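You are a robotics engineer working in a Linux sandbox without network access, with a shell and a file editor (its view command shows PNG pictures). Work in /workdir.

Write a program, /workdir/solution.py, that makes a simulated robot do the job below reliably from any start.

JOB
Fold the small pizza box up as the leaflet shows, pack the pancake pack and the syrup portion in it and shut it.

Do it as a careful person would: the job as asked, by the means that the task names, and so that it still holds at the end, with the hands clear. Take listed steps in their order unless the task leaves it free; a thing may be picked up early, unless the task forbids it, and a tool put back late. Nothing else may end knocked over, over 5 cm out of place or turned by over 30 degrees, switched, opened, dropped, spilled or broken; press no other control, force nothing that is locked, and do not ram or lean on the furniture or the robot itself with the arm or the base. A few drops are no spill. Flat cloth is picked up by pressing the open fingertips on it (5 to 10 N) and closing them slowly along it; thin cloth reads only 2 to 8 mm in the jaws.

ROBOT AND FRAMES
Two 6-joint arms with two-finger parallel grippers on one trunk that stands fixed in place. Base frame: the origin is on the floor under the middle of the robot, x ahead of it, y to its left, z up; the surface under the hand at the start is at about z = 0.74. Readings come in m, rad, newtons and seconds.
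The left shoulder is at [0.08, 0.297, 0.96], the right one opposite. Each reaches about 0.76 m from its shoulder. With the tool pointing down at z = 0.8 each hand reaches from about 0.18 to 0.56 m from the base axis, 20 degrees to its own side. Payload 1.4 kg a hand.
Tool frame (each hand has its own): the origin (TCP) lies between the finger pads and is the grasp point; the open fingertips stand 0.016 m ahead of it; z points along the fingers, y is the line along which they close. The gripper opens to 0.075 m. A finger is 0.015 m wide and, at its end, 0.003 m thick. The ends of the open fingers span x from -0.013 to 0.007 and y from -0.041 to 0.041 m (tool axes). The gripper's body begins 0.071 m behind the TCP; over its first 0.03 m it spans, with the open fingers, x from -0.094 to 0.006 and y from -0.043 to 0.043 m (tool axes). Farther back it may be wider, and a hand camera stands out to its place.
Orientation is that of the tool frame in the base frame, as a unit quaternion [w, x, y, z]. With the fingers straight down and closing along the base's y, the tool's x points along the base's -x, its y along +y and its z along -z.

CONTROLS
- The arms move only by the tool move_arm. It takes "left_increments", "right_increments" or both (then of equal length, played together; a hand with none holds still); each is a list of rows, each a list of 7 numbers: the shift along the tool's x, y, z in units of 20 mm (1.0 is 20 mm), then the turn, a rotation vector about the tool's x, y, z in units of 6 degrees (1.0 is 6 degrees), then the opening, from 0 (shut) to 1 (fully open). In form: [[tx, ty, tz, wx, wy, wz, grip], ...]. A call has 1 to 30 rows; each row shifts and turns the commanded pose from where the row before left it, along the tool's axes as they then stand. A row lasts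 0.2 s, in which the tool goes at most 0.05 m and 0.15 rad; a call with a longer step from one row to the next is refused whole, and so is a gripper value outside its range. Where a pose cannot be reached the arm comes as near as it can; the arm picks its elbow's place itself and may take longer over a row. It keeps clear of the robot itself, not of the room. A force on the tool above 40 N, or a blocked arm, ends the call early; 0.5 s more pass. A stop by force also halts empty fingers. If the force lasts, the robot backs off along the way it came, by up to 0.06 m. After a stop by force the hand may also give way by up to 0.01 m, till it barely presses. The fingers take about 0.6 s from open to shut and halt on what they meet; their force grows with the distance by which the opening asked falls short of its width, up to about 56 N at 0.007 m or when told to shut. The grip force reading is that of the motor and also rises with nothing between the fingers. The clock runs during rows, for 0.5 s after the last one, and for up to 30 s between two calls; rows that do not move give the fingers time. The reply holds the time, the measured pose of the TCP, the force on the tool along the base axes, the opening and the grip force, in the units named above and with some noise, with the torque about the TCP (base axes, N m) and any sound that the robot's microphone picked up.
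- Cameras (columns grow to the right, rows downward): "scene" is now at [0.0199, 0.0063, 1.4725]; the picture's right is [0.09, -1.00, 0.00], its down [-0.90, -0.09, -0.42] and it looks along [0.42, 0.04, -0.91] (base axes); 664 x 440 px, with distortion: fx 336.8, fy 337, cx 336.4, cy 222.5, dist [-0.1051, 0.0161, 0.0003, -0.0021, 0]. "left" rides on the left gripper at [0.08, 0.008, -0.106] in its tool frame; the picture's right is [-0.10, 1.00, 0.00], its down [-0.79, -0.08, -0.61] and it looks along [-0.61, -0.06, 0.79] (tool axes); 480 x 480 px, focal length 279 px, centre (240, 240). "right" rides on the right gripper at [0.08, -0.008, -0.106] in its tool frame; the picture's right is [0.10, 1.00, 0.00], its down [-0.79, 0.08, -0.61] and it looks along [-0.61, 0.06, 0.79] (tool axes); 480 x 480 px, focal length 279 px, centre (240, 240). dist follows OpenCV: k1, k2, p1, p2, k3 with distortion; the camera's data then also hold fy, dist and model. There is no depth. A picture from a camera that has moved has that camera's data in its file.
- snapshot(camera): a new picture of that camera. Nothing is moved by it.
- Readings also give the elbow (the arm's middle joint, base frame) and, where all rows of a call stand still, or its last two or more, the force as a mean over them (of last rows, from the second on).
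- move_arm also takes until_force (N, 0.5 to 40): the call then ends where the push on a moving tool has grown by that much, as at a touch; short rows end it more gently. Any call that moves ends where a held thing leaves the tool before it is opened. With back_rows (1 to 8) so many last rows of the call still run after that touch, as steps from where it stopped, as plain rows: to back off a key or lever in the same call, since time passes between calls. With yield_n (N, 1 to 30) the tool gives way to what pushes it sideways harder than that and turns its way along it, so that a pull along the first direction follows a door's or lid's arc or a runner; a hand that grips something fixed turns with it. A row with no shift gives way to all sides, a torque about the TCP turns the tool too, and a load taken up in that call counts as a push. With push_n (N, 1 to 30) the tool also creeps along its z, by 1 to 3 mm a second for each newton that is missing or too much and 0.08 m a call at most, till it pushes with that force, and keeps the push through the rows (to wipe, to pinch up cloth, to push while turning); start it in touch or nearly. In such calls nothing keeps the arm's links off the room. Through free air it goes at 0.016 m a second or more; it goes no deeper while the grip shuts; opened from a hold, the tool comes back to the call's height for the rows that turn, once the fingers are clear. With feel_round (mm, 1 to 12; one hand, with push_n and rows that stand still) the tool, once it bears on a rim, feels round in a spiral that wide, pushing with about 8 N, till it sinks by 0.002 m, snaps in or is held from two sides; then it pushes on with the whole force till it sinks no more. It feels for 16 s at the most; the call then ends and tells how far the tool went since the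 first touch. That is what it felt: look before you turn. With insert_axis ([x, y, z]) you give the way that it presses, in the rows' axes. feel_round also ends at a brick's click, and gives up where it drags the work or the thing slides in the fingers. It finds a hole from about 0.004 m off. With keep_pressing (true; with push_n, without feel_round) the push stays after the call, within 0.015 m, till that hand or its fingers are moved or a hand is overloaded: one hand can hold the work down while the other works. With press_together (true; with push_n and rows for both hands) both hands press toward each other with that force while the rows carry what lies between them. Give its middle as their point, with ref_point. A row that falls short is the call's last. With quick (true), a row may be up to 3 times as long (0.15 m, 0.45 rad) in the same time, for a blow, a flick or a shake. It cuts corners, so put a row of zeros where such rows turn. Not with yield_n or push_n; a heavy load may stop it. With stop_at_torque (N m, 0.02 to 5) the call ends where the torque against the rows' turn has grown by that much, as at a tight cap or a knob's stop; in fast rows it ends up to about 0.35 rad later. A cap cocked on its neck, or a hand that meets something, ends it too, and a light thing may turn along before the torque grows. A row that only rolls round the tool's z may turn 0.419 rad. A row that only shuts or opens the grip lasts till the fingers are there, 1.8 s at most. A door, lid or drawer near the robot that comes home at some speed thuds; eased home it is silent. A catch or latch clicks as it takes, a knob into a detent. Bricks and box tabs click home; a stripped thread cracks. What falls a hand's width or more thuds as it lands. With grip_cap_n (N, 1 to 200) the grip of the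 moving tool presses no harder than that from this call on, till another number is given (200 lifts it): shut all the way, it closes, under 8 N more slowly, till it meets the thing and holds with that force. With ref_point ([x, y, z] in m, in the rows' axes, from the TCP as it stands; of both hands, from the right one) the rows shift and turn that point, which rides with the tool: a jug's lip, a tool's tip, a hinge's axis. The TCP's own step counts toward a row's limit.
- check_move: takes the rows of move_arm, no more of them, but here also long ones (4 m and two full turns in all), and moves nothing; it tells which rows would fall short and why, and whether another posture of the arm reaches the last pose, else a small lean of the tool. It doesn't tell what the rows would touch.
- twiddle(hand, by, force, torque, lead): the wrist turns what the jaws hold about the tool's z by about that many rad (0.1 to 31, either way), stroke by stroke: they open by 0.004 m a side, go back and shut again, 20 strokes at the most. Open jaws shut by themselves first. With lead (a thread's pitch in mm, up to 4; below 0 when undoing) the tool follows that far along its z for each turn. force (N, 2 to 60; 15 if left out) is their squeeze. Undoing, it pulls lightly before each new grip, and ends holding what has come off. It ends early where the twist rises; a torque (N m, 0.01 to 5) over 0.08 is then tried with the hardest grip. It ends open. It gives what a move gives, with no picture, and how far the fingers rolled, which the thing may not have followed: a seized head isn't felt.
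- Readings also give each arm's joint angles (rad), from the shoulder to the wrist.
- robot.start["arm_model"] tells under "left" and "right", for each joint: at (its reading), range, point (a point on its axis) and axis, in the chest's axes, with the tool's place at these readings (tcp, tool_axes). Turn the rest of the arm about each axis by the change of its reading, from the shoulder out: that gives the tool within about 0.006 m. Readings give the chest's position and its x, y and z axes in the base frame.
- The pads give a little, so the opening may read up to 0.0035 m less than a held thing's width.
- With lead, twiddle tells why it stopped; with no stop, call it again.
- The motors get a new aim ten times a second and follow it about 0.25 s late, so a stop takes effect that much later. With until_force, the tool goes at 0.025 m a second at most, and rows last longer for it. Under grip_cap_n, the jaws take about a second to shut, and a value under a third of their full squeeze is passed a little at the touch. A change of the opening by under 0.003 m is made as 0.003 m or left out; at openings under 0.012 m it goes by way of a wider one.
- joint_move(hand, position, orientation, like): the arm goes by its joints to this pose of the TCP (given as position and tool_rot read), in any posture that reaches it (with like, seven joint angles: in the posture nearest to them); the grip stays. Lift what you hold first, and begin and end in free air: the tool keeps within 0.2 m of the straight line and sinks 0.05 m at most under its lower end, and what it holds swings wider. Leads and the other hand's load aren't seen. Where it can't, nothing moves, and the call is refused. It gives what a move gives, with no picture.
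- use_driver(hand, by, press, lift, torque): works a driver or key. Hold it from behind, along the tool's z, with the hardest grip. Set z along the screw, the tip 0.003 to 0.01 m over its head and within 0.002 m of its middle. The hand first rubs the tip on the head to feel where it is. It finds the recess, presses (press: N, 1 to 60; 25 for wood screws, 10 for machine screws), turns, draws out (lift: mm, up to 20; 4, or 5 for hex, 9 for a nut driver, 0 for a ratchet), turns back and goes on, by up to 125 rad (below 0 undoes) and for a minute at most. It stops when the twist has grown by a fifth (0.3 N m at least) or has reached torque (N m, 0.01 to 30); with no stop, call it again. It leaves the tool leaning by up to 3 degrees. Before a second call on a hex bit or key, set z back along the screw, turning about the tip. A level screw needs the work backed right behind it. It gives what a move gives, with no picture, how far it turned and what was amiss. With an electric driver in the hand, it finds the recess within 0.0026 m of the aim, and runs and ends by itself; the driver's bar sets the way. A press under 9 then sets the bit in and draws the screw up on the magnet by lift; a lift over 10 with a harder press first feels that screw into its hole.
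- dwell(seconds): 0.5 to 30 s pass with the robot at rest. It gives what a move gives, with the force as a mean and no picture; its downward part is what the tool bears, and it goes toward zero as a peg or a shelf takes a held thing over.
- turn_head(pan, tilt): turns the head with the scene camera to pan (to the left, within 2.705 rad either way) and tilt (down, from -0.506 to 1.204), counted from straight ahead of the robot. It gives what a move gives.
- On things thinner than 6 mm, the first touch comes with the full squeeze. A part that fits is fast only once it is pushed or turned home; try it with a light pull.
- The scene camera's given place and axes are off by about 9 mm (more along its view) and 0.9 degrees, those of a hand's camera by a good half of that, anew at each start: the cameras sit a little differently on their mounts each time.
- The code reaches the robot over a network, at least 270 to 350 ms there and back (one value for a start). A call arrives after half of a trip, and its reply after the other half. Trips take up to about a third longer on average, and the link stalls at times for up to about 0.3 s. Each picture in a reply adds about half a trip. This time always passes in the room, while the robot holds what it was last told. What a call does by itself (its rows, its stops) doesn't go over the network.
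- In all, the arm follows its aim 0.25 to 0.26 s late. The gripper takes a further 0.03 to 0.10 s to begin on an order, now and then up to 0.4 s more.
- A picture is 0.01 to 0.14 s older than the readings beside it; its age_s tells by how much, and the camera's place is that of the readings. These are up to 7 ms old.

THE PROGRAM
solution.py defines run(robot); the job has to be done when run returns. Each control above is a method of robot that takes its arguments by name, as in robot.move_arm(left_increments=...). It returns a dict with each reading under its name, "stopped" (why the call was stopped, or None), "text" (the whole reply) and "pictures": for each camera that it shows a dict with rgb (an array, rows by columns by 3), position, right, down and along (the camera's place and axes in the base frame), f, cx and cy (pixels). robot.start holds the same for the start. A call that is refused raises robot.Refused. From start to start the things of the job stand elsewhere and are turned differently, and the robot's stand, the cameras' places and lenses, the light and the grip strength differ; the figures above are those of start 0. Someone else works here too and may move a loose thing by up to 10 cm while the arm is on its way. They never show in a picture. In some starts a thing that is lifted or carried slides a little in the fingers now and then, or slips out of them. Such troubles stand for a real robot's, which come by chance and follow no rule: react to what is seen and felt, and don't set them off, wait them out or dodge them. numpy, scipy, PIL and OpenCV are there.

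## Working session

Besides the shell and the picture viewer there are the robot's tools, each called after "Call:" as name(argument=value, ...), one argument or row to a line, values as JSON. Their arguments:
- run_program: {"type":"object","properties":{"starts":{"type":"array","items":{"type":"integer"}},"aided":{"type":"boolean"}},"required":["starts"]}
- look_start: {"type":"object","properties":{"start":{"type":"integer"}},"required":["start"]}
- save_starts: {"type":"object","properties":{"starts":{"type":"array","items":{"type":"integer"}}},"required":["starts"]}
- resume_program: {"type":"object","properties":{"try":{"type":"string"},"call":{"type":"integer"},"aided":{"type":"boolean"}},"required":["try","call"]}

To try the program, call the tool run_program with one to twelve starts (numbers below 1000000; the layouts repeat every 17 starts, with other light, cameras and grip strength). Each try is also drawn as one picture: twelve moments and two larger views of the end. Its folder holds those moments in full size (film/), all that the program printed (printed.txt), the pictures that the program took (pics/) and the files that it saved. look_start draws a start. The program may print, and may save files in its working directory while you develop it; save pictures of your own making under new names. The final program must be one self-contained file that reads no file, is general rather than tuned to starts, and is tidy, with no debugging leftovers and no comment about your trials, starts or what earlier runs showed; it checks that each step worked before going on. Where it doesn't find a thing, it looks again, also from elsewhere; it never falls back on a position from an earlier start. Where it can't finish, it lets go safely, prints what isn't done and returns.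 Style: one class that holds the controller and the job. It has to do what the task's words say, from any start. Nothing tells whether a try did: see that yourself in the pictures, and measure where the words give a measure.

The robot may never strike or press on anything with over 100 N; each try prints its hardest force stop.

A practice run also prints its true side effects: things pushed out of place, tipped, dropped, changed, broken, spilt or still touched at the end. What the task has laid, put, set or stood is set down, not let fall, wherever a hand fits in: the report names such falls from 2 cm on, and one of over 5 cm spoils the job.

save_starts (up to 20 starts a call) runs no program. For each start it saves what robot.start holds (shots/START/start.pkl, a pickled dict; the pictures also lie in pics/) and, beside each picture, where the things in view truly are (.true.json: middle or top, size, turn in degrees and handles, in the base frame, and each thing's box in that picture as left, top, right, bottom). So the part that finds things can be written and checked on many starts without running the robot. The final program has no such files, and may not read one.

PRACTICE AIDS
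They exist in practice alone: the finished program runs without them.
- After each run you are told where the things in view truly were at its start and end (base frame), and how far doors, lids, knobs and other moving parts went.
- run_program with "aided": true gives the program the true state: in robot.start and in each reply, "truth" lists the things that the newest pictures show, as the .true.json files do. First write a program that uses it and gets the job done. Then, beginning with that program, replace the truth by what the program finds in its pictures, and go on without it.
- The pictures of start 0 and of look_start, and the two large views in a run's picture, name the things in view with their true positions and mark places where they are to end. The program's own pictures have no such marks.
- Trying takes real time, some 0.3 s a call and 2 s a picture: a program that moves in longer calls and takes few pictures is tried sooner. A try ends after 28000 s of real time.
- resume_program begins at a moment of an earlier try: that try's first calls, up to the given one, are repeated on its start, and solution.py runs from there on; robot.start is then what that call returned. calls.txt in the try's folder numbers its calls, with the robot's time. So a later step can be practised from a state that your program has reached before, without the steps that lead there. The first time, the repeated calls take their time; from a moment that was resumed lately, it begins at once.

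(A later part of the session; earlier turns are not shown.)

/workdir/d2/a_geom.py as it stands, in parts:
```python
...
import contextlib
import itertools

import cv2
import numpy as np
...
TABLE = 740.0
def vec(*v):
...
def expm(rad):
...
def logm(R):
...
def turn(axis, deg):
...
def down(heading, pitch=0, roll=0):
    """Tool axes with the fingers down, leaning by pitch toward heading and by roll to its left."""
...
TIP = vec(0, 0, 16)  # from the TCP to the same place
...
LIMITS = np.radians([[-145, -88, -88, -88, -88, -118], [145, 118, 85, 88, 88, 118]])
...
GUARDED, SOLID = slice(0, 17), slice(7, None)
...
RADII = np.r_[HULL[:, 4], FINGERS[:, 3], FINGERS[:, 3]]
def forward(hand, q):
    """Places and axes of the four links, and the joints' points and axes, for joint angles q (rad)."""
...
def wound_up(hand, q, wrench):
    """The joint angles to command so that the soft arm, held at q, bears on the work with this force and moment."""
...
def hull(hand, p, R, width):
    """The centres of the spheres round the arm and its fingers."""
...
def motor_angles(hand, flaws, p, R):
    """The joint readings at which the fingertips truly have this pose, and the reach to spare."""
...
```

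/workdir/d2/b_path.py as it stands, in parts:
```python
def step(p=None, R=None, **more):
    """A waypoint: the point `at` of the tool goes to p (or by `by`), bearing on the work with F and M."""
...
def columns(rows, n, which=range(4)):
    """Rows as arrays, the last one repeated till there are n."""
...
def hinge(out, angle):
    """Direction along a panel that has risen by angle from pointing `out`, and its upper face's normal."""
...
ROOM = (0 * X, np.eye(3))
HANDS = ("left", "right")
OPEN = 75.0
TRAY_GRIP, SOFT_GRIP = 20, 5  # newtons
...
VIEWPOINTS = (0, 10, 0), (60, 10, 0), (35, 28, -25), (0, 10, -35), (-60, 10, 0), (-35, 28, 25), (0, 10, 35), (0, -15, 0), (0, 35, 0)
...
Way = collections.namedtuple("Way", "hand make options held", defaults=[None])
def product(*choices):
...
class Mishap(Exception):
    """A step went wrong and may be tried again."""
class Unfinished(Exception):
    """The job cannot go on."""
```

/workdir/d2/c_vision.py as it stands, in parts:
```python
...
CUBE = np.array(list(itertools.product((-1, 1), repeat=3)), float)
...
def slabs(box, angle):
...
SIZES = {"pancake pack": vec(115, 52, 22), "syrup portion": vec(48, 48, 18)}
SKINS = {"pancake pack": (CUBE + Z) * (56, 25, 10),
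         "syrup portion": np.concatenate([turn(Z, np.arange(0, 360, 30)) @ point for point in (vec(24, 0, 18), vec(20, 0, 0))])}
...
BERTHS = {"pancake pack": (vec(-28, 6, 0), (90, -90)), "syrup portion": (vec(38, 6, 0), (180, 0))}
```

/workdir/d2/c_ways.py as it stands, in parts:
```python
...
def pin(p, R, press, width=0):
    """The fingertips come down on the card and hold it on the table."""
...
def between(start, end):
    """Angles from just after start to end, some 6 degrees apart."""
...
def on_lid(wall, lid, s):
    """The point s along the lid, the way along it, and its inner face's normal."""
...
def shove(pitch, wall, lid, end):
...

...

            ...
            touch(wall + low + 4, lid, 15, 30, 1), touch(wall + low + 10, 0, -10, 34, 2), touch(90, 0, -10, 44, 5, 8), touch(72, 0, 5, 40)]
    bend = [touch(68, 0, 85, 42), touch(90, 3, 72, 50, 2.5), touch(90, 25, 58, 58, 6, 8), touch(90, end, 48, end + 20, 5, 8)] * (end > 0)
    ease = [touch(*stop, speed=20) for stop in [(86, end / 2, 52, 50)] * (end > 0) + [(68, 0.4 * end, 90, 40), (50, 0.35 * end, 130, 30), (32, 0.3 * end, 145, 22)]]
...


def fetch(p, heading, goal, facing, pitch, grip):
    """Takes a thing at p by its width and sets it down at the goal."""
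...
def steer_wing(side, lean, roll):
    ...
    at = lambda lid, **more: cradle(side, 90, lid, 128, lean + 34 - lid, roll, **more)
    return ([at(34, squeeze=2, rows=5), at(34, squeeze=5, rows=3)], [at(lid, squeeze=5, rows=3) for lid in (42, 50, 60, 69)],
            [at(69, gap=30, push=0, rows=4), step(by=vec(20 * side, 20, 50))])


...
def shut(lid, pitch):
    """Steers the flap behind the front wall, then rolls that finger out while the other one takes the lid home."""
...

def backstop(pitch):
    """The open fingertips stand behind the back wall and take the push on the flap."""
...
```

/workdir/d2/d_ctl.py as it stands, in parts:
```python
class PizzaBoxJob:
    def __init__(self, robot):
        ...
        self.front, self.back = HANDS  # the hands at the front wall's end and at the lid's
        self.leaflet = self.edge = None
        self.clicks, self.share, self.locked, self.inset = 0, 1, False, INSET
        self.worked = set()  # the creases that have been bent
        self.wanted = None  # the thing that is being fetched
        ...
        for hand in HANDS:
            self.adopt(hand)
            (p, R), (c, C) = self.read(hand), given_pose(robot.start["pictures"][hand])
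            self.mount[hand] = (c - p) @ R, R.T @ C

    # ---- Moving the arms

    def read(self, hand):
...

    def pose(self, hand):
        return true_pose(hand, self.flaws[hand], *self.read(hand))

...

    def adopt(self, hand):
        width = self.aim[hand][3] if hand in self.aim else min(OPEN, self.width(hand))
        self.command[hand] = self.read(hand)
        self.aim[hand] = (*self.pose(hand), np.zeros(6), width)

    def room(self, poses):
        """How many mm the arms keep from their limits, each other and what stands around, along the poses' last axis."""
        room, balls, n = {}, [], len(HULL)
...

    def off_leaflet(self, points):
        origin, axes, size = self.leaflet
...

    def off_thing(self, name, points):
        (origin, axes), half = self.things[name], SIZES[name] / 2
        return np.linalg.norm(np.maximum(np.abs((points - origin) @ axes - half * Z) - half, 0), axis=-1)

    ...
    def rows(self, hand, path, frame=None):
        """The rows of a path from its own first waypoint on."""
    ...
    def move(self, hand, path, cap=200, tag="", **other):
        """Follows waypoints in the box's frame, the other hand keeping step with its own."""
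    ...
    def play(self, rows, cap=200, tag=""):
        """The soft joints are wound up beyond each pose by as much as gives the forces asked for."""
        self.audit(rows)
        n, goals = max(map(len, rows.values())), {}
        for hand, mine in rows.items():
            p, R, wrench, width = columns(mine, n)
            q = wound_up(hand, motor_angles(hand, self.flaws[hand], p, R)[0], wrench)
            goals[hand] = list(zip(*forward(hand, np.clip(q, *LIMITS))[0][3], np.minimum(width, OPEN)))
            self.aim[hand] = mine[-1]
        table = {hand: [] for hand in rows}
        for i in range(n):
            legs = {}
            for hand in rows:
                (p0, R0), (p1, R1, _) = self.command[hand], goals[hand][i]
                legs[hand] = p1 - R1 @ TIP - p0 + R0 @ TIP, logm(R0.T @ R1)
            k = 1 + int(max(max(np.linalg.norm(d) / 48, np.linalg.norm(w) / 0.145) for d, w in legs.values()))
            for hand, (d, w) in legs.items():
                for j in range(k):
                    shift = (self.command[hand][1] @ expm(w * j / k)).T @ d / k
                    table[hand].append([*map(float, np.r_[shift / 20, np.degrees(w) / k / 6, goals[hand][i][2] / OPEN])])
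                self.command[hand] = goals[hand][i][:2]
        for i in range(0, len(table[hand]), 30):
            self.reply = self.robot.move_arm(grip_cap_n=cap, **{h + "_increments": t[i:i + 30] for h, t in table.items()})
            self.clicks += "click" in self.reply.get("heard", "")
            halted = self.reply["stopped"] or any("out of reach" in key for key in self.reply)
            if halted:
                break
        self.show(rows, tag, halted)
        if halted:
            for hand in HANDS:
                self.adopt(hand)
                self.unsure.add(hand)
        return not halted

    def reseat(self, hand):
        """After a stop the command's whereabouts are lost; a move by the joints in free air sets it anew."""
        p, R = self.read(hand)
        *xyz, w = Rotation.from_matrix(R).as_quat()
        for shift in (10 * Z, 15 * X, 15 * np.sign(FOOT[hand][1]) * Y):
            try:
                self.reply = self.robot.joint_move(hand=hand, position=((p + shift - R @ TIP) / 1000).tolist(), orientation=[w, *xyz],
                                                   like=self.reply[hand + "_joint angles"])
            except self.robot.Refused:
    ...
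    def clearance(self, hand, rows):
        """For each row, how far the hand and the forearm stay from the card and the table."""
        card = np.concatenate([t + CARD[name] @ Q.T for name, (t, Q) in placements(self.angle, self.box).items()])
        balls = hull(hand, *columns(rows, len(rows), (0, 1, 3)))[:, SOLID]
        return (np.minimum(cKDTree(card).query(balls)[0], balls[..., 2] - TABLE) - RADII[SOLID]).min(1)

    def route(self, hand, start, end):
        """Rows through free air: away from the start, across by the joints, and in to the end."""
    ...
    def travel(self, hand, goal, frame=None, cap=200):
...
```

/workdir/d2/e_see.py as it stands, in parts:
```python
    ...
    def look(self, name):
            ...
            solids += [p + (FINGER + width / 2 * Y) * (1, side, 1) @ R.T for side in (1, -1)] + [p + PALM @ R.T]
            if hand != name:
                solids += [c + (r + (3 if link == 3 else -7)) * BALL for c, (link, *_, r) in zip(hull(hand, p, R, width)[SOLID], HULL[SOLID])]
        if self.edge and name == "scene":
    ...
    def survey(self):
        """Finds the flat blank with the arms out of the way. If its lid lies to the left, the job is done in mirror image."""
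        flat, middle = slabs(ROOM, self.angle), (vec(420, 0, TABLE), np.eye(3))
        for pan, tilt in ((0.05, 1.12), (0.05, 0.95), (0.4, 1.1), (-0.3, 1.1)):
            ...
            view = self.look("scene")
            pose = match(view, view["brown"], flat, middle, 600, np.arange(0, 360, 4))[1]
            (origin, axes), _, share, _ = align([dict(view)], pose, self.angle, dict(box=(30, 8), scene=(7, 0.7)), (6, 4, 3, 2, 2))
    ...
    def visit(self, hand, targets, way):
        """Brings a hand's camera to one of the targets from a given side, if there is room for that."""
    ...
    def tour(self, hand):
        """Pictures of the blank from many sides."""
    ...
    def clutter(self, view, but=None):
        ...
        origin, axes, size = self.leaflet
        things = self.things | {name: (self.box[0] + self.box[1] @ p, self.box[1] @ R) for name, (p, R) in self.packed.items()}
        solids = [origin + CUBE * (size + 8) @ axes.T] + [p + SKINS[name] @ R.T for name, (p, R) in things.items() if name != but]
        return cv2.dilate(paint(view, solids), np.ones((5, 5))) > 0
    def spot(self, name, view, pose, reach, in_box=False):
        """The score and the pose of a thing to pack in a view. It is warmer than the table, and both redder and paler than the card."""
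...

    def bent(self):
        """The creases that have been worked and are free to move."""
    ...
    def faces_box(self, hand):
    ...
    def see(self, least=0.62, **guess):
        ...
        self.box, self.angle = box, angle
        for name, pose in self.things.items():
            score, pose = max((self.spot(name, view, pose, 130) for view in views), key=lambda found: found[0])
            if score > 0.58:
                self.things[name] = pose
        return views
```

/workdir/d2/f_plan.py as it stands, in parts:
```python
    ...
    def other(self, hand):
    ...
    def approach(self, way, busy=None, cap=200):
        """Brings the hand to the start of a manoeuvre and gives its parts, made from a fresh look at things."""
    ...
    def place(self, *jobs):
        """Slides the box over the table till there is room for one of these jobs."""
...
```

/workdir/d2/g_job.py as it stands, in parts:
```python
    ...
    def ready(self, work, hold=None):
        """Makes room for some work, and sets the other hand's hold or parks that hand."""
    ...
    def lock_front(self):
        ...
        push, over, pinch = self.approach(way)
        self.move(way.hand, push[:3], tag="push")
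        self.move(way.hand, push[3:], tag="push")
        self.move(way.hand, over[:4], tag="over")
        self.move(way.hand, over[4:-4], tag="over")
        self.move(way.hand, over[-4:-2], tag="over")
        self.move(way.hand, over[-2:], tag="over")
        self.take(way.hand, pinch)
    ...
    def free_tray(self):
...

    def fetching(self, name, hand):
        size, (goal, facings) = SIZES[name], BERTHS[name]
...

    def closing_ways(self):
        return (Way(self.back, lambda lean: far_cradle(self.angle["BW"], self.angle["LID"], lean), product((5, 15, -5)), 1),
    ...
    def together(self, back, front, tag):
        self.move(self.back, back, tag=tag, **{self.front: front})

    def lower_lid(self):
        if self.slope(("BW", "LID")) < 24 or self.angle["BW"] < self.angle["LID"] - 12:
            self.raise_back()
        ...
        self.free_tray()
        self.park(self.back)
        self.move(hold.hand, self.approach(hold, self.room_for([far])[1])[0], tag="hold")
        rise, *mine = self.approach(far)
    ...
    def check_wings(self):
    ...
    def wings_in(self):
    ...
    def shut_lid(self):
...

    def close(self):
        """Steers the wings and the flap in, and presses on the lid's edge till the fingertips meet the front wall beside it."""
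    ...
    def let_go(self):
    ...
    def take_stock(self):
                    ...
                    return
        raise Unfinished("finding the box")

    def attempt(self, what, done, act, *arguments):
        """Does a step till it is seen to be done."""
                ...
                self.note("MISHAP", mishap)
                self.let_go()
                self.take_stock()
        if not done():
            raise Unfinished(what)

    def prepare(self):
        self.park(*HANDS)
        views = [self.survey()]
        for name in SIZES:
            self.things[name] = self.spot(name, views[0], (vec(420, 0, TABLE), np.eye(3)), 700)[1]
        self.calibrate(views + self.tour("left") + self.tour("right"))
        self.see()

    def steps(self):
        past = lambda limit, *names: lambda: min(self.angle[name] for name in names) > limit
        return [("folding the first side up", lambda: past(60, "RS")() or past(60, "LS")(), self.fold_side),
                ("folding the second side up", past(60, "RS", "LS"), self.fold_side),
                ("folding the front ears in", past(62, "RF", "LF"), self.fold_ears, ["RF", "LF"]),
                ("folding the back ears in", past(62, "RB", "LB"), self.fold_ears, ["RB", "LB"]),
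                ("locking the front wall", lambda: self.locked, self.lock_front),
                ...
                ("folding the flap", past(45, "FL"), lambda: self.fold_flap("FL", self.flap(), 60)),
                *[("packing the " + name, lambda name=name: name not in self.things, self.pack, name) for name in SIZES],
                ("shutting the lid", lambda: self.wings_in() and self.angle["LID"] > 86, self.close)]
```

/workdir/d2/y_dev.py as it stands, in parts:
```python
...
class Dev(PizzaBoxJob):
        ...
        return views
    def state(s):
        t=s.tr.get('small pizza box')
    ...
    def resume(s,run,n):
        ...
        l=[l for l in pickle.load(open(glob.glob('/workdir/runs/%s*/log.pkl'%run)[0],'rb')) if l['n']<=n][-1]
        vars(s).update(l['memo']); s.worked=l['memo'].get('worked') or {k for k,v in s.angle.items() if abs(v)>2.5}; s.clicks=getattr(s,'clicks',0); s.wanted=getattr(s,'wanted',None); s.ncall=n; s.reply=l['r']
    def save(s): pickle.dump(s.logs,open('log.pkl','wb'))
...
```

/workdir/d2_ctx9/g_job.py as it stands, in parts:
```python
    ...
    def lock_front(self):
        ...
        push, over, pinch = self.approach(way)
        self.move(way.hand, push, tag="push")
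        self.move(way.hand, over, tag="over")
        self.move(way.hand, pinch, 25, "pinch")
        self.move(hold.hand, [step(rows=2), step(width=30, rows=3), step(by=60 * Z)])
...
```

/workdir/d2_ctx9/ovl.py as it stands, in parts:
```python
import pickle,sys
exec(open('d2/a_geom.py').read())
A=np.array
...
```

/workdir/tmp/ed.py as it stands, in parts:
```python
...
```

```bash
cd /workdir; cat > tmp/e1.py <<'EOF'
exec(open('tmp/ed.py').read())
# ---- control: carry on after a loose touch has ended
between('d_ctl.py','        self.audit(rows)\n','    def reseat','''        self.audit(rows)
        n, goals = max(map(len, rows.values())), {}
        for hand, mine in rows.items():
            p, R, wrench, width = columns(mine, n)
            q = wound_up(hand, motor_angles(hand, self.flaws[hand], p, R)[0], wrench)
            goals[hand] = list(zip(*forward(hand, np.clip(q, *LIMITS))[0][3], np.minimum(width, OPEN)))
            self.aim[hand] = mine[-1]
        table, source = {hand: [] for hand in rows}, []
        for i in range(n):
            legs = {}
            for hand in rows:
                (p0, R0), (p1, R1, _) = self.command[hand], goals[hand][i]
                legs[hand] = p1 - R1 @ TIP - p0 + R0 @ TIP, logm(R0.T @ R1)
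            k = 1 + int(max(max(np.linalg.norm(d) / 48, np.linalg.norm(w) / 0.145) for d, w in legs.values()))
            source += [i] * k
            for hand, (d, w) in legs.items():
                for j in range(k):
                    shift = (self.command[hand][1] @ expm(w * j / k)).T @ d / k
                    table[hand].append([*map(float, np.r_[shift / 20, np.degrees(w) / k / 6, goals[hand][i][2] / OPEN])])
                self.command[hand] = goals[hand][i][:2]
        for i in range(0, len(source), 30):
            self.reply = self.robot.move_arm(grip_cap_n=cap, **{hand + "_increments": part[i:i + 30] for hand, part in table.items()})
            self.clicks += "click" in self.reply.get("heard", "")
            if self.reply["stopped"] or any("out of reach" in key for key in self.reply):
                self.show(rows, tag, True)
                return self.carry_on(rows, source[i:], cap)
        self.show(rows, tag, False)
        return True

    def carry_on(self, rows, source, cap):
        """After a stop. Plays the rest of the rows if all that happened is that open jaws lost touch with the card."""
        aims, loss = dict(self.aim), re.search(r"row (\\d+) \\((\\w+) hand\\): the held thing left", self.reply["stopped"] or "")
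        for hand in HANDS:
            self.adopt(hand)
        if not loss:
            return False
        rest = {hand: rows.get(hand, [])[source[int(loss[1]) - 1]:] or [aims[hand]] for hand in HANDS}
        return rest[loss[2]][0][3] > 0 and self.play(rest, cap)

''')
sub('a_geom.py','import itertools\n','import itertools\nimport re\n')
sub('d_ctl.py','''    def adopt(self, hand):
        width = self.aim[hand][3] if hand in self.aim else min(OPEN, self.width(hand))
        self.command[hand] = self.read(hand)
        self.aim[hand] = (*self.pose(hand), np.zeros(6), width)
''','''    def adopt(self, hand):
        """Takes the readings for the command, which is roughly right after a stop."""
        width = self.aim[hand][3] if hand in self.aim else min(OPEN, self.width(hand))
        self.command[hand] = self.read(hand)
        self.aim[hand] = (*self.pose(hand), np.zeros(6), width)
        self.unsure.add(hand)
''')
sub('d_ctl.py','''            self.mount[hand] = (c - p) @ R, R.T @ C
''','''            self.mount[hand] = (c - p) @ R, R.T @ C
        self.unsure.clear()
''')
sub('d_ctl.py','''            self.adopt(hand)
            self.unsure.add(hand)

    def park''','''            self.adopt(hand)

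    def park''')
sub('d_ctl.py','''        (origin, axes), half = self.things[name], SIZES[name] / 2
''','''        (origin, axes), half = self.goods()[name], SIZES[name] / 2
''')
sub('d_ctl.py','''    def off_leaflet(''','''    def goods(self):
        """The poses in the room of the things to pack, wherever they are."""
        return self.things | {name: (self.box[0] + self.box[1] @ p, self.box[1] @ R) for name, (p, R) in self.packed.items()}

    def off_leaflet(''')
sub('d_ctl.py','self.leaflet = self.edge = None\n','self.leaflet = self.edge = None\n        self.calibrated = False\n')
# ---- seeing
sub('e_see.py','''        things = self.things | {name: (self.box[0] + self.box[1] @ p, self.box[1] @ R) for name, (p, R) in self.packed.items()}
''','')
sub('e_see.py','in things.items() if name != but]','in self.goods().items() if name != but]')
sub('e_see.py','''    def bent(self):''','''    def find(self, name, views):
        """Seeks a thing all over the table and in the box, looking from elsewhere while it doesn't show."""
        self.things.pop(name, None)
        places = [(TABLE_TOP, 700)] + [(self.box, 110, True)] * self.locked
        lookouts = product([self.box[0]] * self.locked + [vec(420, y, TABLE) for y in (380, -380, 150, -150)], VIEWPOINTS[:2], HANDS)
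        for target, way, hand in [(None, None, None)] + lookouts:
            if hand:
                self.park(self.other(hand))
                views = [self.look("scene"), self.look(hand)] if self.visit(hand, [target], way) else []
            score, (p, R) = max([(0, ROOM)] + [self.spot(name, view, *place) for view in views for place in places], key=lambda found: found[0])
            if score > 0.55:
                inside = (p - self.box[0]) @ self.box[1], self.box[1].T @ R
                if self.locked and np.abs(inside[0] + SKINS[name] @ inside[1].T - 4 * Y).max() < 78:
                    self.packed[name] = inside
                else:
                    self.things[name] = p, R
                return
        raise Unfinished("finding the " + name)

    def bent(self):''')
sub('e_see.py','flat, middle = slabs(ROOM, self.angle), (vec(420, 0, TABLE), np.eye(3))','flat = slabs(ROOM, self.angle)')
sub('e_see.py','flat, middle, 600','flat, TABLE_TOP, 600')
sub('b_path.py','HANDS = ("left", "right")','TABLE_TOP = (vec(420, 0, TABLE), np.eye(3))\nHANDS = ("left", "right")')
sub('e_see.py','''        for name, pose in self.things.items():
            score, pose = max((self.spot(name, view, pose, 130) for view in views), key=lambda found: found[0])
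            if score > 0.58:
                self.things[name] = pose
        return views''','''        views += [self.look(hand) for hand in HANDS if self.wanted in self.things and not self.faces_box(hand)
                  and np.linalg.norm(self.aim[hand][0] - self.things[self.wanted][0]) < 130]
        for name, pose in self.things.items():
            score, pose = max((self.spot(name, view, pose, 130) for view in views), key=lambda found: found[0])
            if score > 0.58:
                self.things[name] = pose
        return views''')
# ---- ways
sub('c_ways.py','def backstop(','''def reopen(wall, lid, flap, end, pitch):
    """The shut fingers reach under the flap and lift the lid."""
    def under(lid, reach, drop, **more):
        p = on_lid(wall, lid, 163.1)[0] + 42.3 * hinge(Y, wall + lid + flap)[0] + reach * Y - drop * Z
        return step(p - Y * max(0, p[1] + 91) * (p[2] < 60), turn(X, 62) @ down(180, pitch), width=0, **more)

    return [[under(lid, -35, 5), under(lid, 14, 24, speed=10)] + [under(angle, 18, 12, speed=12) for angle in between(lid, end)] + [step(by=-60 * Y, speed=15)]]


def backstop(''')
sub('c_ways.py','* (end > 0)','* bool(end)',0)
# ---- job
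between('g_job.py','    def fetching(','    def closing_ways','''    def berth(self, name):
        """A place in the box for a thing, clear of what is in there already."""
        room = lambda p: min([32] + [self.off_thing(other, self.box[0] + self.box[1] @ p) for other in self.packed])
        return max([BERTHS[name][0]] + [vec(x, y, 0) for x in (40, -40) for y in (-32, 42)], key=room)

    def fetching(self, name, hand):
        size, goal = SIZES[name], self.berth(name)

        def make(pitch, swing, facing):
            origin, axes = self.things[name]
            along = axes[:, 0] @ self.box[1]
            return fetch((origin - self.box[0]) @ self.box[1] + 6 * Z, np.degrees(np.arctan2(along[1], along[0])) + swing, goal + 9 * Z, facing, pitch, size[1])

        return Way(hand, make, product((0, 10, -10, 20, -20), range(0, 360, 180 if size[0] > size[1] else 45), BERTHS[name][1]))

    def putting(self, name):
        way = self.fetching(name, "left" if self.things[name][0][1] > 0 else "right")
        return Way(way.hand, lambda *option: way.make(*option)[2:], [option for option in way.options if option[1] == 0], 0)

    def pack(self, name):
        self.find(name, self.see())
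        if name in self.packed:
            return
        self.place(([self.putting(other) for other in self.things] + list(self.closing_ways()), None))
        self.free_tray()
        self.wanted = name
        way = max((self.fetching(name, hand) for hand in HANDS), key=lambda way: self.choose(way)[0] + 5 * (way.hand == self.putting(name).hand))
        hand, cramped = way.hand, lambda option: -min(12, self.clearance(hand, self.rows(hand, way.make(*option)[0][:2])).min())
        self.park(self.other(hand))
        take, lift, put, leave = self.approach(way._replace(options=sorted(way.options, key=cramped)))
        self.move(hand, take, SOFT_GRIP, "take")
        try:
            self.carry(name, hand, lift)
            self.travel(hand, put[0], cap=SOFT_GRIP)
            self.see()
            self.carry(name, hand, put)
        except Mishap:
            if self.holds(name, hand):
                self.travel(hand, dict(take[0], width=0), cap=SOFT_GRIP)
                self.move(hand, take[1:3], SOFT_GRIP)
            raise
        self.move(hand, leave, SOFT_GRIP, "leave")
        self.wanted = None
        del self.things[name]
        self.find(name, self.see())

    def holds(self, name, hand):
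        return abs(self.width(hand) - SIZES[name][1]) < 12

    def carry(self, name, hand, path):
        if not self.holds(name, hand):
            raise Mishap(f"the {name} is not in the jaws")
        self.move(hand, path, SOFT_GRIP, "carry")

''')
between('g_job.py','    def close(self):','        self.park(self.back)\n        way = Way(self.front, lambda pitch: [pin(vec(0, -78','''    def flap_in(self):
        return self.angle["LID"] > 79 and self.angle["FL"] > 72

    def lift_again(self, end):
        """Opens a lid that has stuck with a wing or the flap outside."""
        way = Way(self.front, lambda pitch: reopen(self.angle["BW"], self.angle["LID"], self.angle["FL"], end, pitch), product((15, 30, 0)))
        self.ready([way])
        self.move(self.front, self.approach(way)[0], tag="reopen")
        self.see(LID=end, **{name: self.angle[name] for name in ("BW", "RW", "LW", "FL")})

    def close(self):
        """Steers the wings and the flap in, and presses on the lid's edge till the fingertips meet the front wall beside it."""
        if not self.wings_in():
            if self.angle["BW"] > 70 and self.angle["LID"] > 42:
                self.lift_again(20)
            self.lower_lid()
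        elif not self.flap_in() and self.angle["LID"] > 71:
            self.lift_again(60)
        self.check_wings()
        if not self.flap_in():
            self.shut_lid()
        if not self.flap_in():
            raise Mishap("the flap is outside")
''')
between('g_job.py','    def prepare(self):','    def steps(','''    def prepare(self):
        """Finds all things, and calibrates the arms on the blank, provided that it has lain still meanwhile."""
        views = [self.survey()]
        origin = self.box[0]
        for name in SIZES:
            self.find(name, views)
        views += self.tour("left") + self.tour("right")
        self.survey()
        if np.linalg.norm(self.box[0] - origin) < 5:
            self.calibrate(views)
            self.calibrated = True
            self.see()

''')
sub('g_job.py','return [("folding the first side up"','return [("finding the things", lambda: self.calibrated, self.prepare),\n                ("folding the first side up"')
sub('g_job.py','lambda name=name: name not in self.things','lambda name=name: name in self.packed')
sub('g_job.py','''("shutting the lid", lambda: self.wings_in() and self.angle["LID"] > 86, self.close)]''','''("shutting the lid", lambda: self.wings_in() and self.flap_in() and self.angle["LID"] > 86, self.close)]

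    def run(self):
        steps = self.steps()
        try:
            self.let_go()
            while steps:
                self.attempt(*steps[0])
                del steps[0]
            print("The box is folded, packed and shut.")
        except (Unfinished, self.robot.Refused) as trouble:
            print(f"Stopped: {trouble}. Not done: {', '.join(what for what, *_ in steps)}.")
        finally:
            self.let_go()''')
sub('g_job.py','''                self.let_go()
                self.take_stock()
        if not done():
            raise Unfinished(what)''','''                self.let_go()
                if self.calibrated:
                    self.take_stock()
        if not done():
            raise Unfinished(what + " failed again and again")''')
sub('g_job.py','raise Unfinished("finding the box")','raise Unfinished("the box is not to be seen")')
sub('e_see.py','raise Unfinished("finding the " + name)','raise Unfinished(f"the {name} is not to be seen")')
sub('g_job.py','''        self.move(way.hand, push[:3], tag="push")
        self.move(way.hand, push[3:], tag="push")
        self.move(way.hand, over[:4], tag="over")
        self.move(way.hand, over[4:-4], tag="over")
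        self.move(way.hand, over[-4:-2], tag="over")
''','''        self.move(way.hand, push, tag="push")
        self.move(way.hand, over[:-2], tag="over")
''')
sub('y_dev.py','    def state(s):','''    def spot(s,name,view,pose,reach,in_box=False):
        r=PizzaBoxJob.spot(s,name,view,pose,reach,in_box)
        if reach!=130: s.spots=getattr(s,'spots',[])+['%s%s%.2f'%(view['name'][0],'B' if in_box else 'T',r[0])]
        return r
    def find(s,name,views):
        s.spots=[]; PizzaBoxJob.find(s,name,views); p=s.goods()[name][0]
        out('  # inbox' if name in s.packed else '  # found',name[:3],I((p-s.box[0])@s.box[1]),' '.join(s.spots),'err%d'%np.linalg.norm(p-s.truething(name)[0]) if name in s.tr and hasattr(s,'gauge') else '')
    def state(s):''')
sub('y_dev.py',"s.clicks=getattr","s.calibrated=True; s.inset=l['memo'].get('inset',19); s.clicks=getattr")
EOF
python3 tmp/e1.py; cat > d2/e1.py <<'EOF'
def experiment(j):
    j.let_go()
    for s in j.steps(): j.attempt(*s)
EOF
grep -n "take\[0\], width=0" d2/g_job.py; grep -v "tight\|choose" runs/111_start3/out.txt | tail -32 | cut -c1-200;  grep -v "tight\|choose" runs/111_start11/out.txt | grep -A24 "shutting" | cut -c1-220
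```

```text
309:                self.travel(hand, dict(take[0], width=0), cap=SOFT_GRIP)
   see[468] box[463 85] y157 RS89 LS89 RF90 LF90 RB86 LB84 FW90 WT85 IW94 BW30 RW69 LW70 FL58 sh0.65 ERR RB-88 BW-29 LID+9 RW+11 d[-1 -3] y0.2
  # inbox [(np.float32(0.16), '[78 14 0]'), (np.float32(0.72), '[38 6 0]')]
  # == shutting the lid 468
  # MISHAP the lid stays down
  # route -3 25
   see[474] box[463 85] y157 RS89 LS89 RF90 LF90 RB86 LB84 FW90 WT85 IW94 BW30 RW69 LW70 FL58 sh0.88 ERR LID+34 RW+6 LW-15 FL-7
   see[477] box[463 85] y157 RS89 LS89 RF90 LF90 RB86 LB84 FW90 WT85 IW94 BW30 RW69 LW70 FL58 sh0.87 ERR RB-88 BW-28 LID+35 LW-18 FL-9
hold[478] l[1 -83 53] e[1 1 -3] F[0 -2 -12] | box[463 85] y157 RS89 LS89 RF90 LF90 RB86 LB84 FW89 WT85 IW94 BW30 RW69 LW70 FL58  
   see[482] box[463 85] y157 RS89 LS89 RF90 LF90 RB86 LB84 FW90 WT85 IW94 BW30 RW69 LW70 FL58 sh0.82 ERR RB-88 LID+14 d[-1 -4] y0.3
shove[483] r[-5 83 51] e[-5 -6 9] F[0 -6 -2] r[-3 1 0] | box[467 91] y158 RS89 LS89 RF90 LF90 RB90 LB90 FW90 WT86 IW94 BW90 RW69 LW70 FL58  
bend[484] r[3 63 104] e[3 14 -14] F[1 -3 0] r[3 -1 0] | box[467 91] y158 RS89 LS89 RF90 LF90 RB90 LB90 FW90 WT86 IW93 BW90 LID21 RW69 LW70 FL58  
   see[489] box[467 91] y158 RS89 LS89 RF90 LF90 RB86 LB85 FW89 WT86 IW93 BW90 LID6 RW69 LW70 FL58 sh0.99 ERR RB-88
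hold[492] l[3 -80 53] e[3 4 -3] F[-1 -2 -12] | box[467 91] y158 RS89 LS89 RF90 LF90 RB86 LB85 FW90 WT86 IW93 BW41 LID6 RW69 LW70 FL58  
   see[496] box[467 91] y158 RS89 LS89 RF90 LF90 RB86 LB85 FW90 WT86 IW93 BW41 LID6 RW69 LW70 FL58 sh0.94 ERR RB-88
rise[497] r[-47 10 156] e[2 -2 -1] F[0 0 -1] w75/0 | box[467 91] y158 RS89 LS89 RF90 LF90 RB86 LB90 FW90 WT86 IW93 BW90 LID33 RW69 LW70 FL57  
near[503] l[70 5 155] e[-1 3 5] F[-1 0 0] w75/0 | box[467 91] y158 RS89 LS89 RF90 LF90 RB90 LB90 FW89 WT86 IW93 BW90 LID33 RW69 LW70 FL57  
wings[504] r[-43 3 155] e[-1 -1 3] F[5 0 -1] w68/2 l[54 -1 151] e[-1 -5 -1] F[-3 0 2] w47/1 | box[469 97] y157 RS89 LS89 RF90 LF90 RB90 LB90 FW89 WT86 IW93 BW90 LID37 RW112 LW88 FL57  
wings[505] r[-40 -42 94] e[3 -4 7] F[5 -1 -2] w68/2 l[56 -40 86] e[1 -3 0] F[-3 -1 0] w47/1 | box[465 100] y158 RS89 LS89 RF90 LF90 RB90 LB90 FW89 WT86 IW93 BW90 LID72 RW114 LW91 FL57  
wings[506] r[-62 -19 126] e[3 -1 -9] F[-1 -1 0] w75/0 l[85 -20 126] e[0 1 -2] F[1 1 2] w75/0 | box[462 100] y157 RS89 LS89 RF90 LF90 RB90 LB90 FW89 WT86 IW93 BW90 LID67 RW87 LW87 FL57  
   see[509] box[462 100] y157 RS89 LS89 RF90 LF90 RB90 LB90 FW89 WT86 IW93 BW90 LID67 RW87 LW87 FL57 sh0.20 ERR LID+14
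press[514] l[36 -85 1] e[36 -7 -55] F[1 0 -4] r[-3 -9 0] | box[462 100] y157 RS89 LS89 RF90 LF90 RB90 LB90 FW89 WT86 IW93 BW90 LID77 RW87 LW87 FL62  
   see[517] box[453 77] y158 RS89 LS89 RF90 LF90 RB90 LB90 FW89 WT86 IW93 BW83 LID62 RW87 LW87 FL59 sh0.99 ERR  MOVED25
stop[521] r[0 98 27] e[0 3 -1] F[-1 -1 0] w75/0 | box[454 78] y158 RS89 LS89 RF90 LF90 RB90 LB90 FW89 WT86 IW93 BW83 LID62 RW87 LW87 FL58  
lip[526] l[-2 -55 124] e[-2 2 8] F[-1 1 -1] w75/0 | box[454 79] y158 RS89 LS89 RF90 LF90 RB90 LB90 FW89 WT86 IW93 BW84 LID65 RW87 LW87 FL58  
shut[527] r[1 88 29] e[1 -5 1] F[0 -3 1] w75/0 l[1 -42 60] e[1 7 1] F[1 4 -1] w60/1 | box[455 84] y158 RS89 LS89 RF90 LF90 RB90 LB90 FW89 WT86 IW93 BW89 LID84 RW88 LW87 FL112  
shut[528] r[0 91 28] e[0 -2 0] F[0 -1 0] w75/0 l[2 -54 60] e[2 5 -1] F[1 0 -1] w75/0 | box[457 93] y158 RS89 LS89 RF90 LF90 RB90 LB90 FW89 WT86 IW93 BW89 LID89 RW88 LW87 FL91  
shut[529] r[1 134 83] e[1 1 -5] F[0 1 0] w75/0 l[0 -56 108] e[0 3 -3] F[-1 1 1] w75/0 | box[457 93] y158 RS89 LS89 RF90 LF90 RB90 LB90 FW89 WT86 IW93 BW89 LID89 RW88 LW87 FL91  
   see[532] box[457 93] y158 RS89 LS89 RF90 LF90 RB90 LB90 FW89 WT86 IW93 BW89 LID89 RW88 LW87 FL91 sh1.00 ERR RW-9 FL-10 MOVED13
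   see[536] box[457 93] y158 RS89 LS89 RF90 LF90 RB90 LB90 FW89 WT86 IW93 BW89 LID89 RW88 LW88 FL91 sh0.99 ERR RW-11 FL-10
press[537] l[1 -77 50] e[1 1 -6] F[0 0 -20] | box[457 93] y158 RS89 LS89 RF90 LF90 RB90 LB90 FW90 WT88 IW93 BW89 LID91 RW88 LW88 FL87  
   see[540] box[457 93] y158 RS89 LS89 RF90 LF90 RB90 LB90 FW90 WT88 IW92 BW89 LID91 RW88 LW88 FL87 sh0.99 ERR RW-10 FL-6
END robot 1516 s, real 1416 s, cpu 302 s, calls 540
  # == shutting the lid 409
hold[413] r[0 -87 52] e[0 -3 -4] F[1 1 -16] | box[386 -96] y15 LS89 RS89 LF90 RF90 LB85 RB85 FW90 WT86 IW93 BW33 LID5 LW64 RW66 FL51  
rise[418] l[-49 8 161] e[0 -4 5] F[-1 -1 0] w75/1 | box[386 -96] y15 LS89 RS89 LF90 RF90 LB90 RB85 FW89 WT86 IW93 BW90 LID32 LW64 RW66 FL51  
near[424] r[71 5 149] e[0 3 -1] F[-1 0 0] w75/0 | box[386 -96] y15 LS89 RS89 LF90 RF90 LB90 RB90 FW89 WT86 IW93 BW90 LID33 LW64 RW66 FL51  
wings[425] l[-45 0 156] e[-3 -5 4] F[3 -1 -2] w68/2 r[57 -3 144] e[1 -8 -7] F[-4 0 2] w47/2 | box[386 -104] y16 LS89 RS89 LF90 RF90 LB90 RB90 FW89 WT86 IW93 BW90 LID38 LW76 RW109 FL51  
wings[426] l[-49 -51 128] e[-7 -14 41] F[6 -3 -7] w68/1 r[6 -2 -1] r[19 -32 126] e[-36 6 39] F[-4 -2 -6] w47/4 r[-1 -10 0] | box[396 -137] y11 LS89 RS89 LF90 RF90 LB90 RB90 FW89 WT86 IW93 BW90 LID41 LW77 RW157 FL51  
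wings[427] l[-61 -19 129] e[4 -1 -6] F[-2 -2 1] w75/0 r[89 -21 119] e[3 0 -9] F[0 0 0] w75/1 | box[350 -154] y-2 LS89 RS89 LF90 RF90 LB90 RB90 FW89 WT86 IW93 BW90 LID38 LW64 RW100 FL51  
   see[430] box[350 -154] y-2 LS89 RS89 LF90 RF90 LB90 RB90 FW89 WT86 IW93 BW90 LID38 LW64 RW100 FL51 sh-0.42 ERR LID+54 LW+18 RW-6 MOVED67
travel[432] r[-98 -24 197] e[-98 54 81] F[0 0 -3] w6/54 r[-13 -26 6] | box[422 -170] y-66 t28 z0.78 LS89 RS89 LF90 RF90 LB89 RB90 FW89 WT86 IW93 BW87 LID38 LW64 RW172 FL9  stopped in row 10 (right hand): the arm was bloc
   see[437] box[406 -182] y-66 t28 z0.779 LS89 RS89 LF90 RF90 LB88 RB88 FW89 WT86 IW93 BW74 LID52 LW64 RW172 FL3 sh0.01 ERR LB-32 RB-44 BW-8 LID+36 LW+19 RW-75 FL+73 d[-2 -4] y-89.9 MOVED61
   see[440] box[390 -305] y-51 t23 z0.773 LS89 RS89 LF90 RF90 LB86 RB85 FW89 WT86 IW93 LID107 LW62 RW172 FL6 sh0.05 ERR LB-38 RB-41 BW+51 LID-64 LW-32 RW-88 FL-23 d[0 -4] y-89.4 MOVED122
   see[443] box[409 -436] y-37 t20 z0.769 LS89 RS89 LF90 RF90 LB85 RB85 FW89 WT86 IW93 LID105 LW62 RW172 FL6 sh-0.06 ERR LB+10 RB-35 BW+39 LID-56 LW-40 RW-78 FL-23 d[0 8] y-86.0 MOVED124
   see[446] box[468 -559] y-27 t18 z0.766 LS89 RS89 LF90 RF90 LB85 RB85 FW89 WT86 IW93 LID104 LW62 RW172 FL5 sh0.07 ERR LB+8 RB-84 BW+92 LID-10 LW+11 RW-132 FL-23 d[-5 39] y-95.8 MOVED123
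  # MISHAP things keep moving
  # route -5 19
   see[452] box[489 -573] y-36 LS89 RS89 LF90 RF90 LB85 RB85 FW89 WT86 IW93 BW17 LID60 LW62 RW104 FL23 sh-0.23 ERR LB+5 RB-84 LID-32 LW+36 RW-10 FL-41 d[-47 70] y-99.8 MOVED79
  # MISHAP there is no room
   see[458] box[489 -573] y-36 LS89 RS89 LF90 RF90 LB85 RB85 FW89 WT86 IW93 BW17 LID60 LW62 RW104 FL23 sh-0.15 ERR RB-84 BW+5 LID-34 LW+39 RW-12 FL-41 d[-49 70] y-99.8
  # MISHAP there is no room
   see[464] box[489 -573] y-36 LS89 RS89 LF90 RF90 LB85 RB85 FW89 WT86 IW93 BW17 LID60 LW62 RW104 FL23 sh-0.17 ERR RB-84 BW+5 LID-34 LW+42 RW-13 FL-41 d[-50 70] y-99.6
  # MISHAP there is no room
   see[470] box[489 -573] y-36 LS89 RS89 LF90 RF90 LB85 RB85 FW89 WT86 IW93 BW17 LID60 LW62 RW104 FL23 sh-0.16 ERR RB-84 BW+5 LID-34 LW+44 RW-13 FL-41 d[-50 70] y-99.7
UNFINISHED shutting the lid
END robot 1266 s, real 1278 s, cpu 281 s, calls 470
```

```bash
cd /workdir; cat > tmp/e1.py <<'EOF'
exec(open('tmp/ed.py').read())
sub('g_job.py','''        self.move(hand, take, SOFT_GRIP, "take")
        try:''','''        back = self.rows(hand, [dict(take[0], width=0)] + take[1:3])
        self.move(hand, take, SOFT_GRIP, "take")
        try:''')
sub('g_job.py','''            if self.holds(name, hand):
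                self.travel(hand, dict(take[0], width=0), cap=SOFT_GRIP)
                self.move(hand, take[1:3], SOFT_GRIP)
''','''            if self.laden(hand):
                self.play({hand: self.route(hand, self.aim[hand], back[0]) + back}, SOFT_GRIP)
''')
between('g_job.py','    def holds(self','    def closing_ways','''    def carry(self, hand, path):
        if not self.laden(hand):
            raise Mishap(f"the {self.wanted} is not in the jaws")
        self.move(hand, path, SOFT_GRIP, "carry")

''')
sub('g_job.py','self.carry(name, hand,','self.carry(hand,',2)
sub('d_ctl.py','''    def pose(self, hand):''','''    def laden(self, hand):
        return bool(self.wanted) and abs(self.width(hand) - SIZES[self.wanted][1]) < 12

    def pose(self, hand):''')
sub('d_ctl.py','''        balls = hull(hand, *columns(rows, len(rows), (0, 1, 3)))[:, SOLID]
        return (np.minimum(cKDTree(card).query(balls)[0], balls[..., 2] - TABLE) - RADII[SOLID]).min(1)''','''        p, R, width = columns(rows, len(rows), (0, 1, 3))
        balls, radii = hull(hand, p, R, width)[:, SOLID], RADII[SOLID]
        if self.laden(hand):
            ends = vec(-1, 1)[:, None] * (SIZES[self.wanted][0] / 2 - 20) * R[:, None, :, 0]
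            balls, radii = np.concatenate([balls, p[:, None] + ends], 1), np.r_[radii, 25, 25]
        return (np.minimum(cKDTree(card).query(balls)[0], balls[..., 2] - TABLE) - radii).min(1)''')
sub('e_see.py','''            if hand != name:
''','''            if self.laden(hand):
                solids.append(p + CUBE * (SIZES[self.wanted] / 2 + (8, 4, 16)) @ R.T)
            if hand != name:
''')
sub('c_ways.py','''[at(lid, squeeze=5, rows=3) for lid in (42, 50, 60, 69)],
            [at(69, gap=30''','''*([at(lid, squeeze=5, rows=3) for lid in part] for part in ((42, 51), (60, 69))),
            [at(69, gap=30''')
sub('g_job.py','''        self.move(self.back, back, tag=tag, **{self.front: front})
''','''        self.move(self.back, back, tag=tag, **{self.front: front})
        if max(np.linalg.norm(self.pose(hand)[0] - self.aim[hand][0]) for hand in HANDS) > 18:
            raise Mishap("the lid has caught")
''')
EOF
python3 tmp/e1.py; d2/b.sh e1; cat tmp/pp.sh; cat tmp/p1.py | head -50; OMP_NUM_THREADS=1 python3 tmp/p1.py 30 4 2>&1 | tail -8
```

```text
cd /workdir; python3 tmp/p1.py $1 11 15 2 0 1 10 13 16 > tmp/o1 2>&1 & 
python3 tmp/p1.py $1 3 4 5 6 7 8 9; wait; cat tmp/o1
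import sys,time
exec(open('/workdir/d2/zoff.py').read())
L=pickle.load(open('/workdir/tmp/layouts.pkl','rb')); upto=int(sys.argv[1])
for n in map(int,sys.argv[2:]) if len(sys.argv)>2 else L:
    j=offline(n); vars(j).update(L[n]); res=[]; t0=time.time()
    j.note=lambda *a:None
    def place(tag,*jobs):
        if len(res)>=upto: return
        f=j.better_place(jobs,12)
        if f: j.box=f[1][-1],turn(Z,f[2][-1])@j.box[1]
        ms=[round(j.room_for(*job)[0]) for job in jobs]; work,hold=jobs[np.argmax(ms)]; mi=mirroring(j.box[1]); A=mi[:,None]*j.box[1]; why=''
        if max(ms)<5:
            for w in work+[hold]*bool(hold):
                m,_,rows=j.choose(w); r=j.room({w.hand:columns(rows,0)}); why+='%s%d,'%(min(r,key=r.get)[1][:3] if m<5 else '',m)
        res.append('%s%s%s:%d%s'%(tag,'fb'[work[0].hand==j.back] if len(jobs)>1 else '','(%d,%d,%d)'%(*(j.box[0]*mi)[:2],round(np.degrees(np.arctan2(A[1,0],A[0,0]))%360)) if f else '',max(ms),'['+why+']' if why else ''))
    for name in sorted(('RS','LS'),key=lambda name:-min(12,max(j.room_for(*j.side_job(name,h,'fold'))[0] for h in HANDS))):
        place(name+'l',*[j.side_job(name,h,'lift') for h in (j.back,j.front)]); j.angle[name]=22
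        place(name,*[j.side_job(name,h,'fold') for h in (j.back,j.front)]); j.angle[name]=76
    place('fe',j.ear_job(['RF','LF'])); j.angle.update(RF=72,LF=72)
    place('be',j.ear_job(['RB','LB'])); j.angle.update(RB=72,LB=72)
    if upto>6: exec(open('/workdir/tmp/p1b.py').read())
    print(n,' '.join(res),'%.0fs'%(time.time()-t0),flush=True)
4 RSlb:23 RSb:37 LSlb(394,73,142):21 LSb:51 fe(354,73,166):32 be(354,48,190):22 fl:21 fr:17 roll(354,173,158):25 seat(354,-26,166):29 bl(354,-26,182):42 back:42 shove:41 RW(354,-51,198):25 LW(354,-26,166):23 FL(354,-26,174):41 pack(394,23,158):36 pan[51, -614] syr[-523, 48] close:36 32s
```

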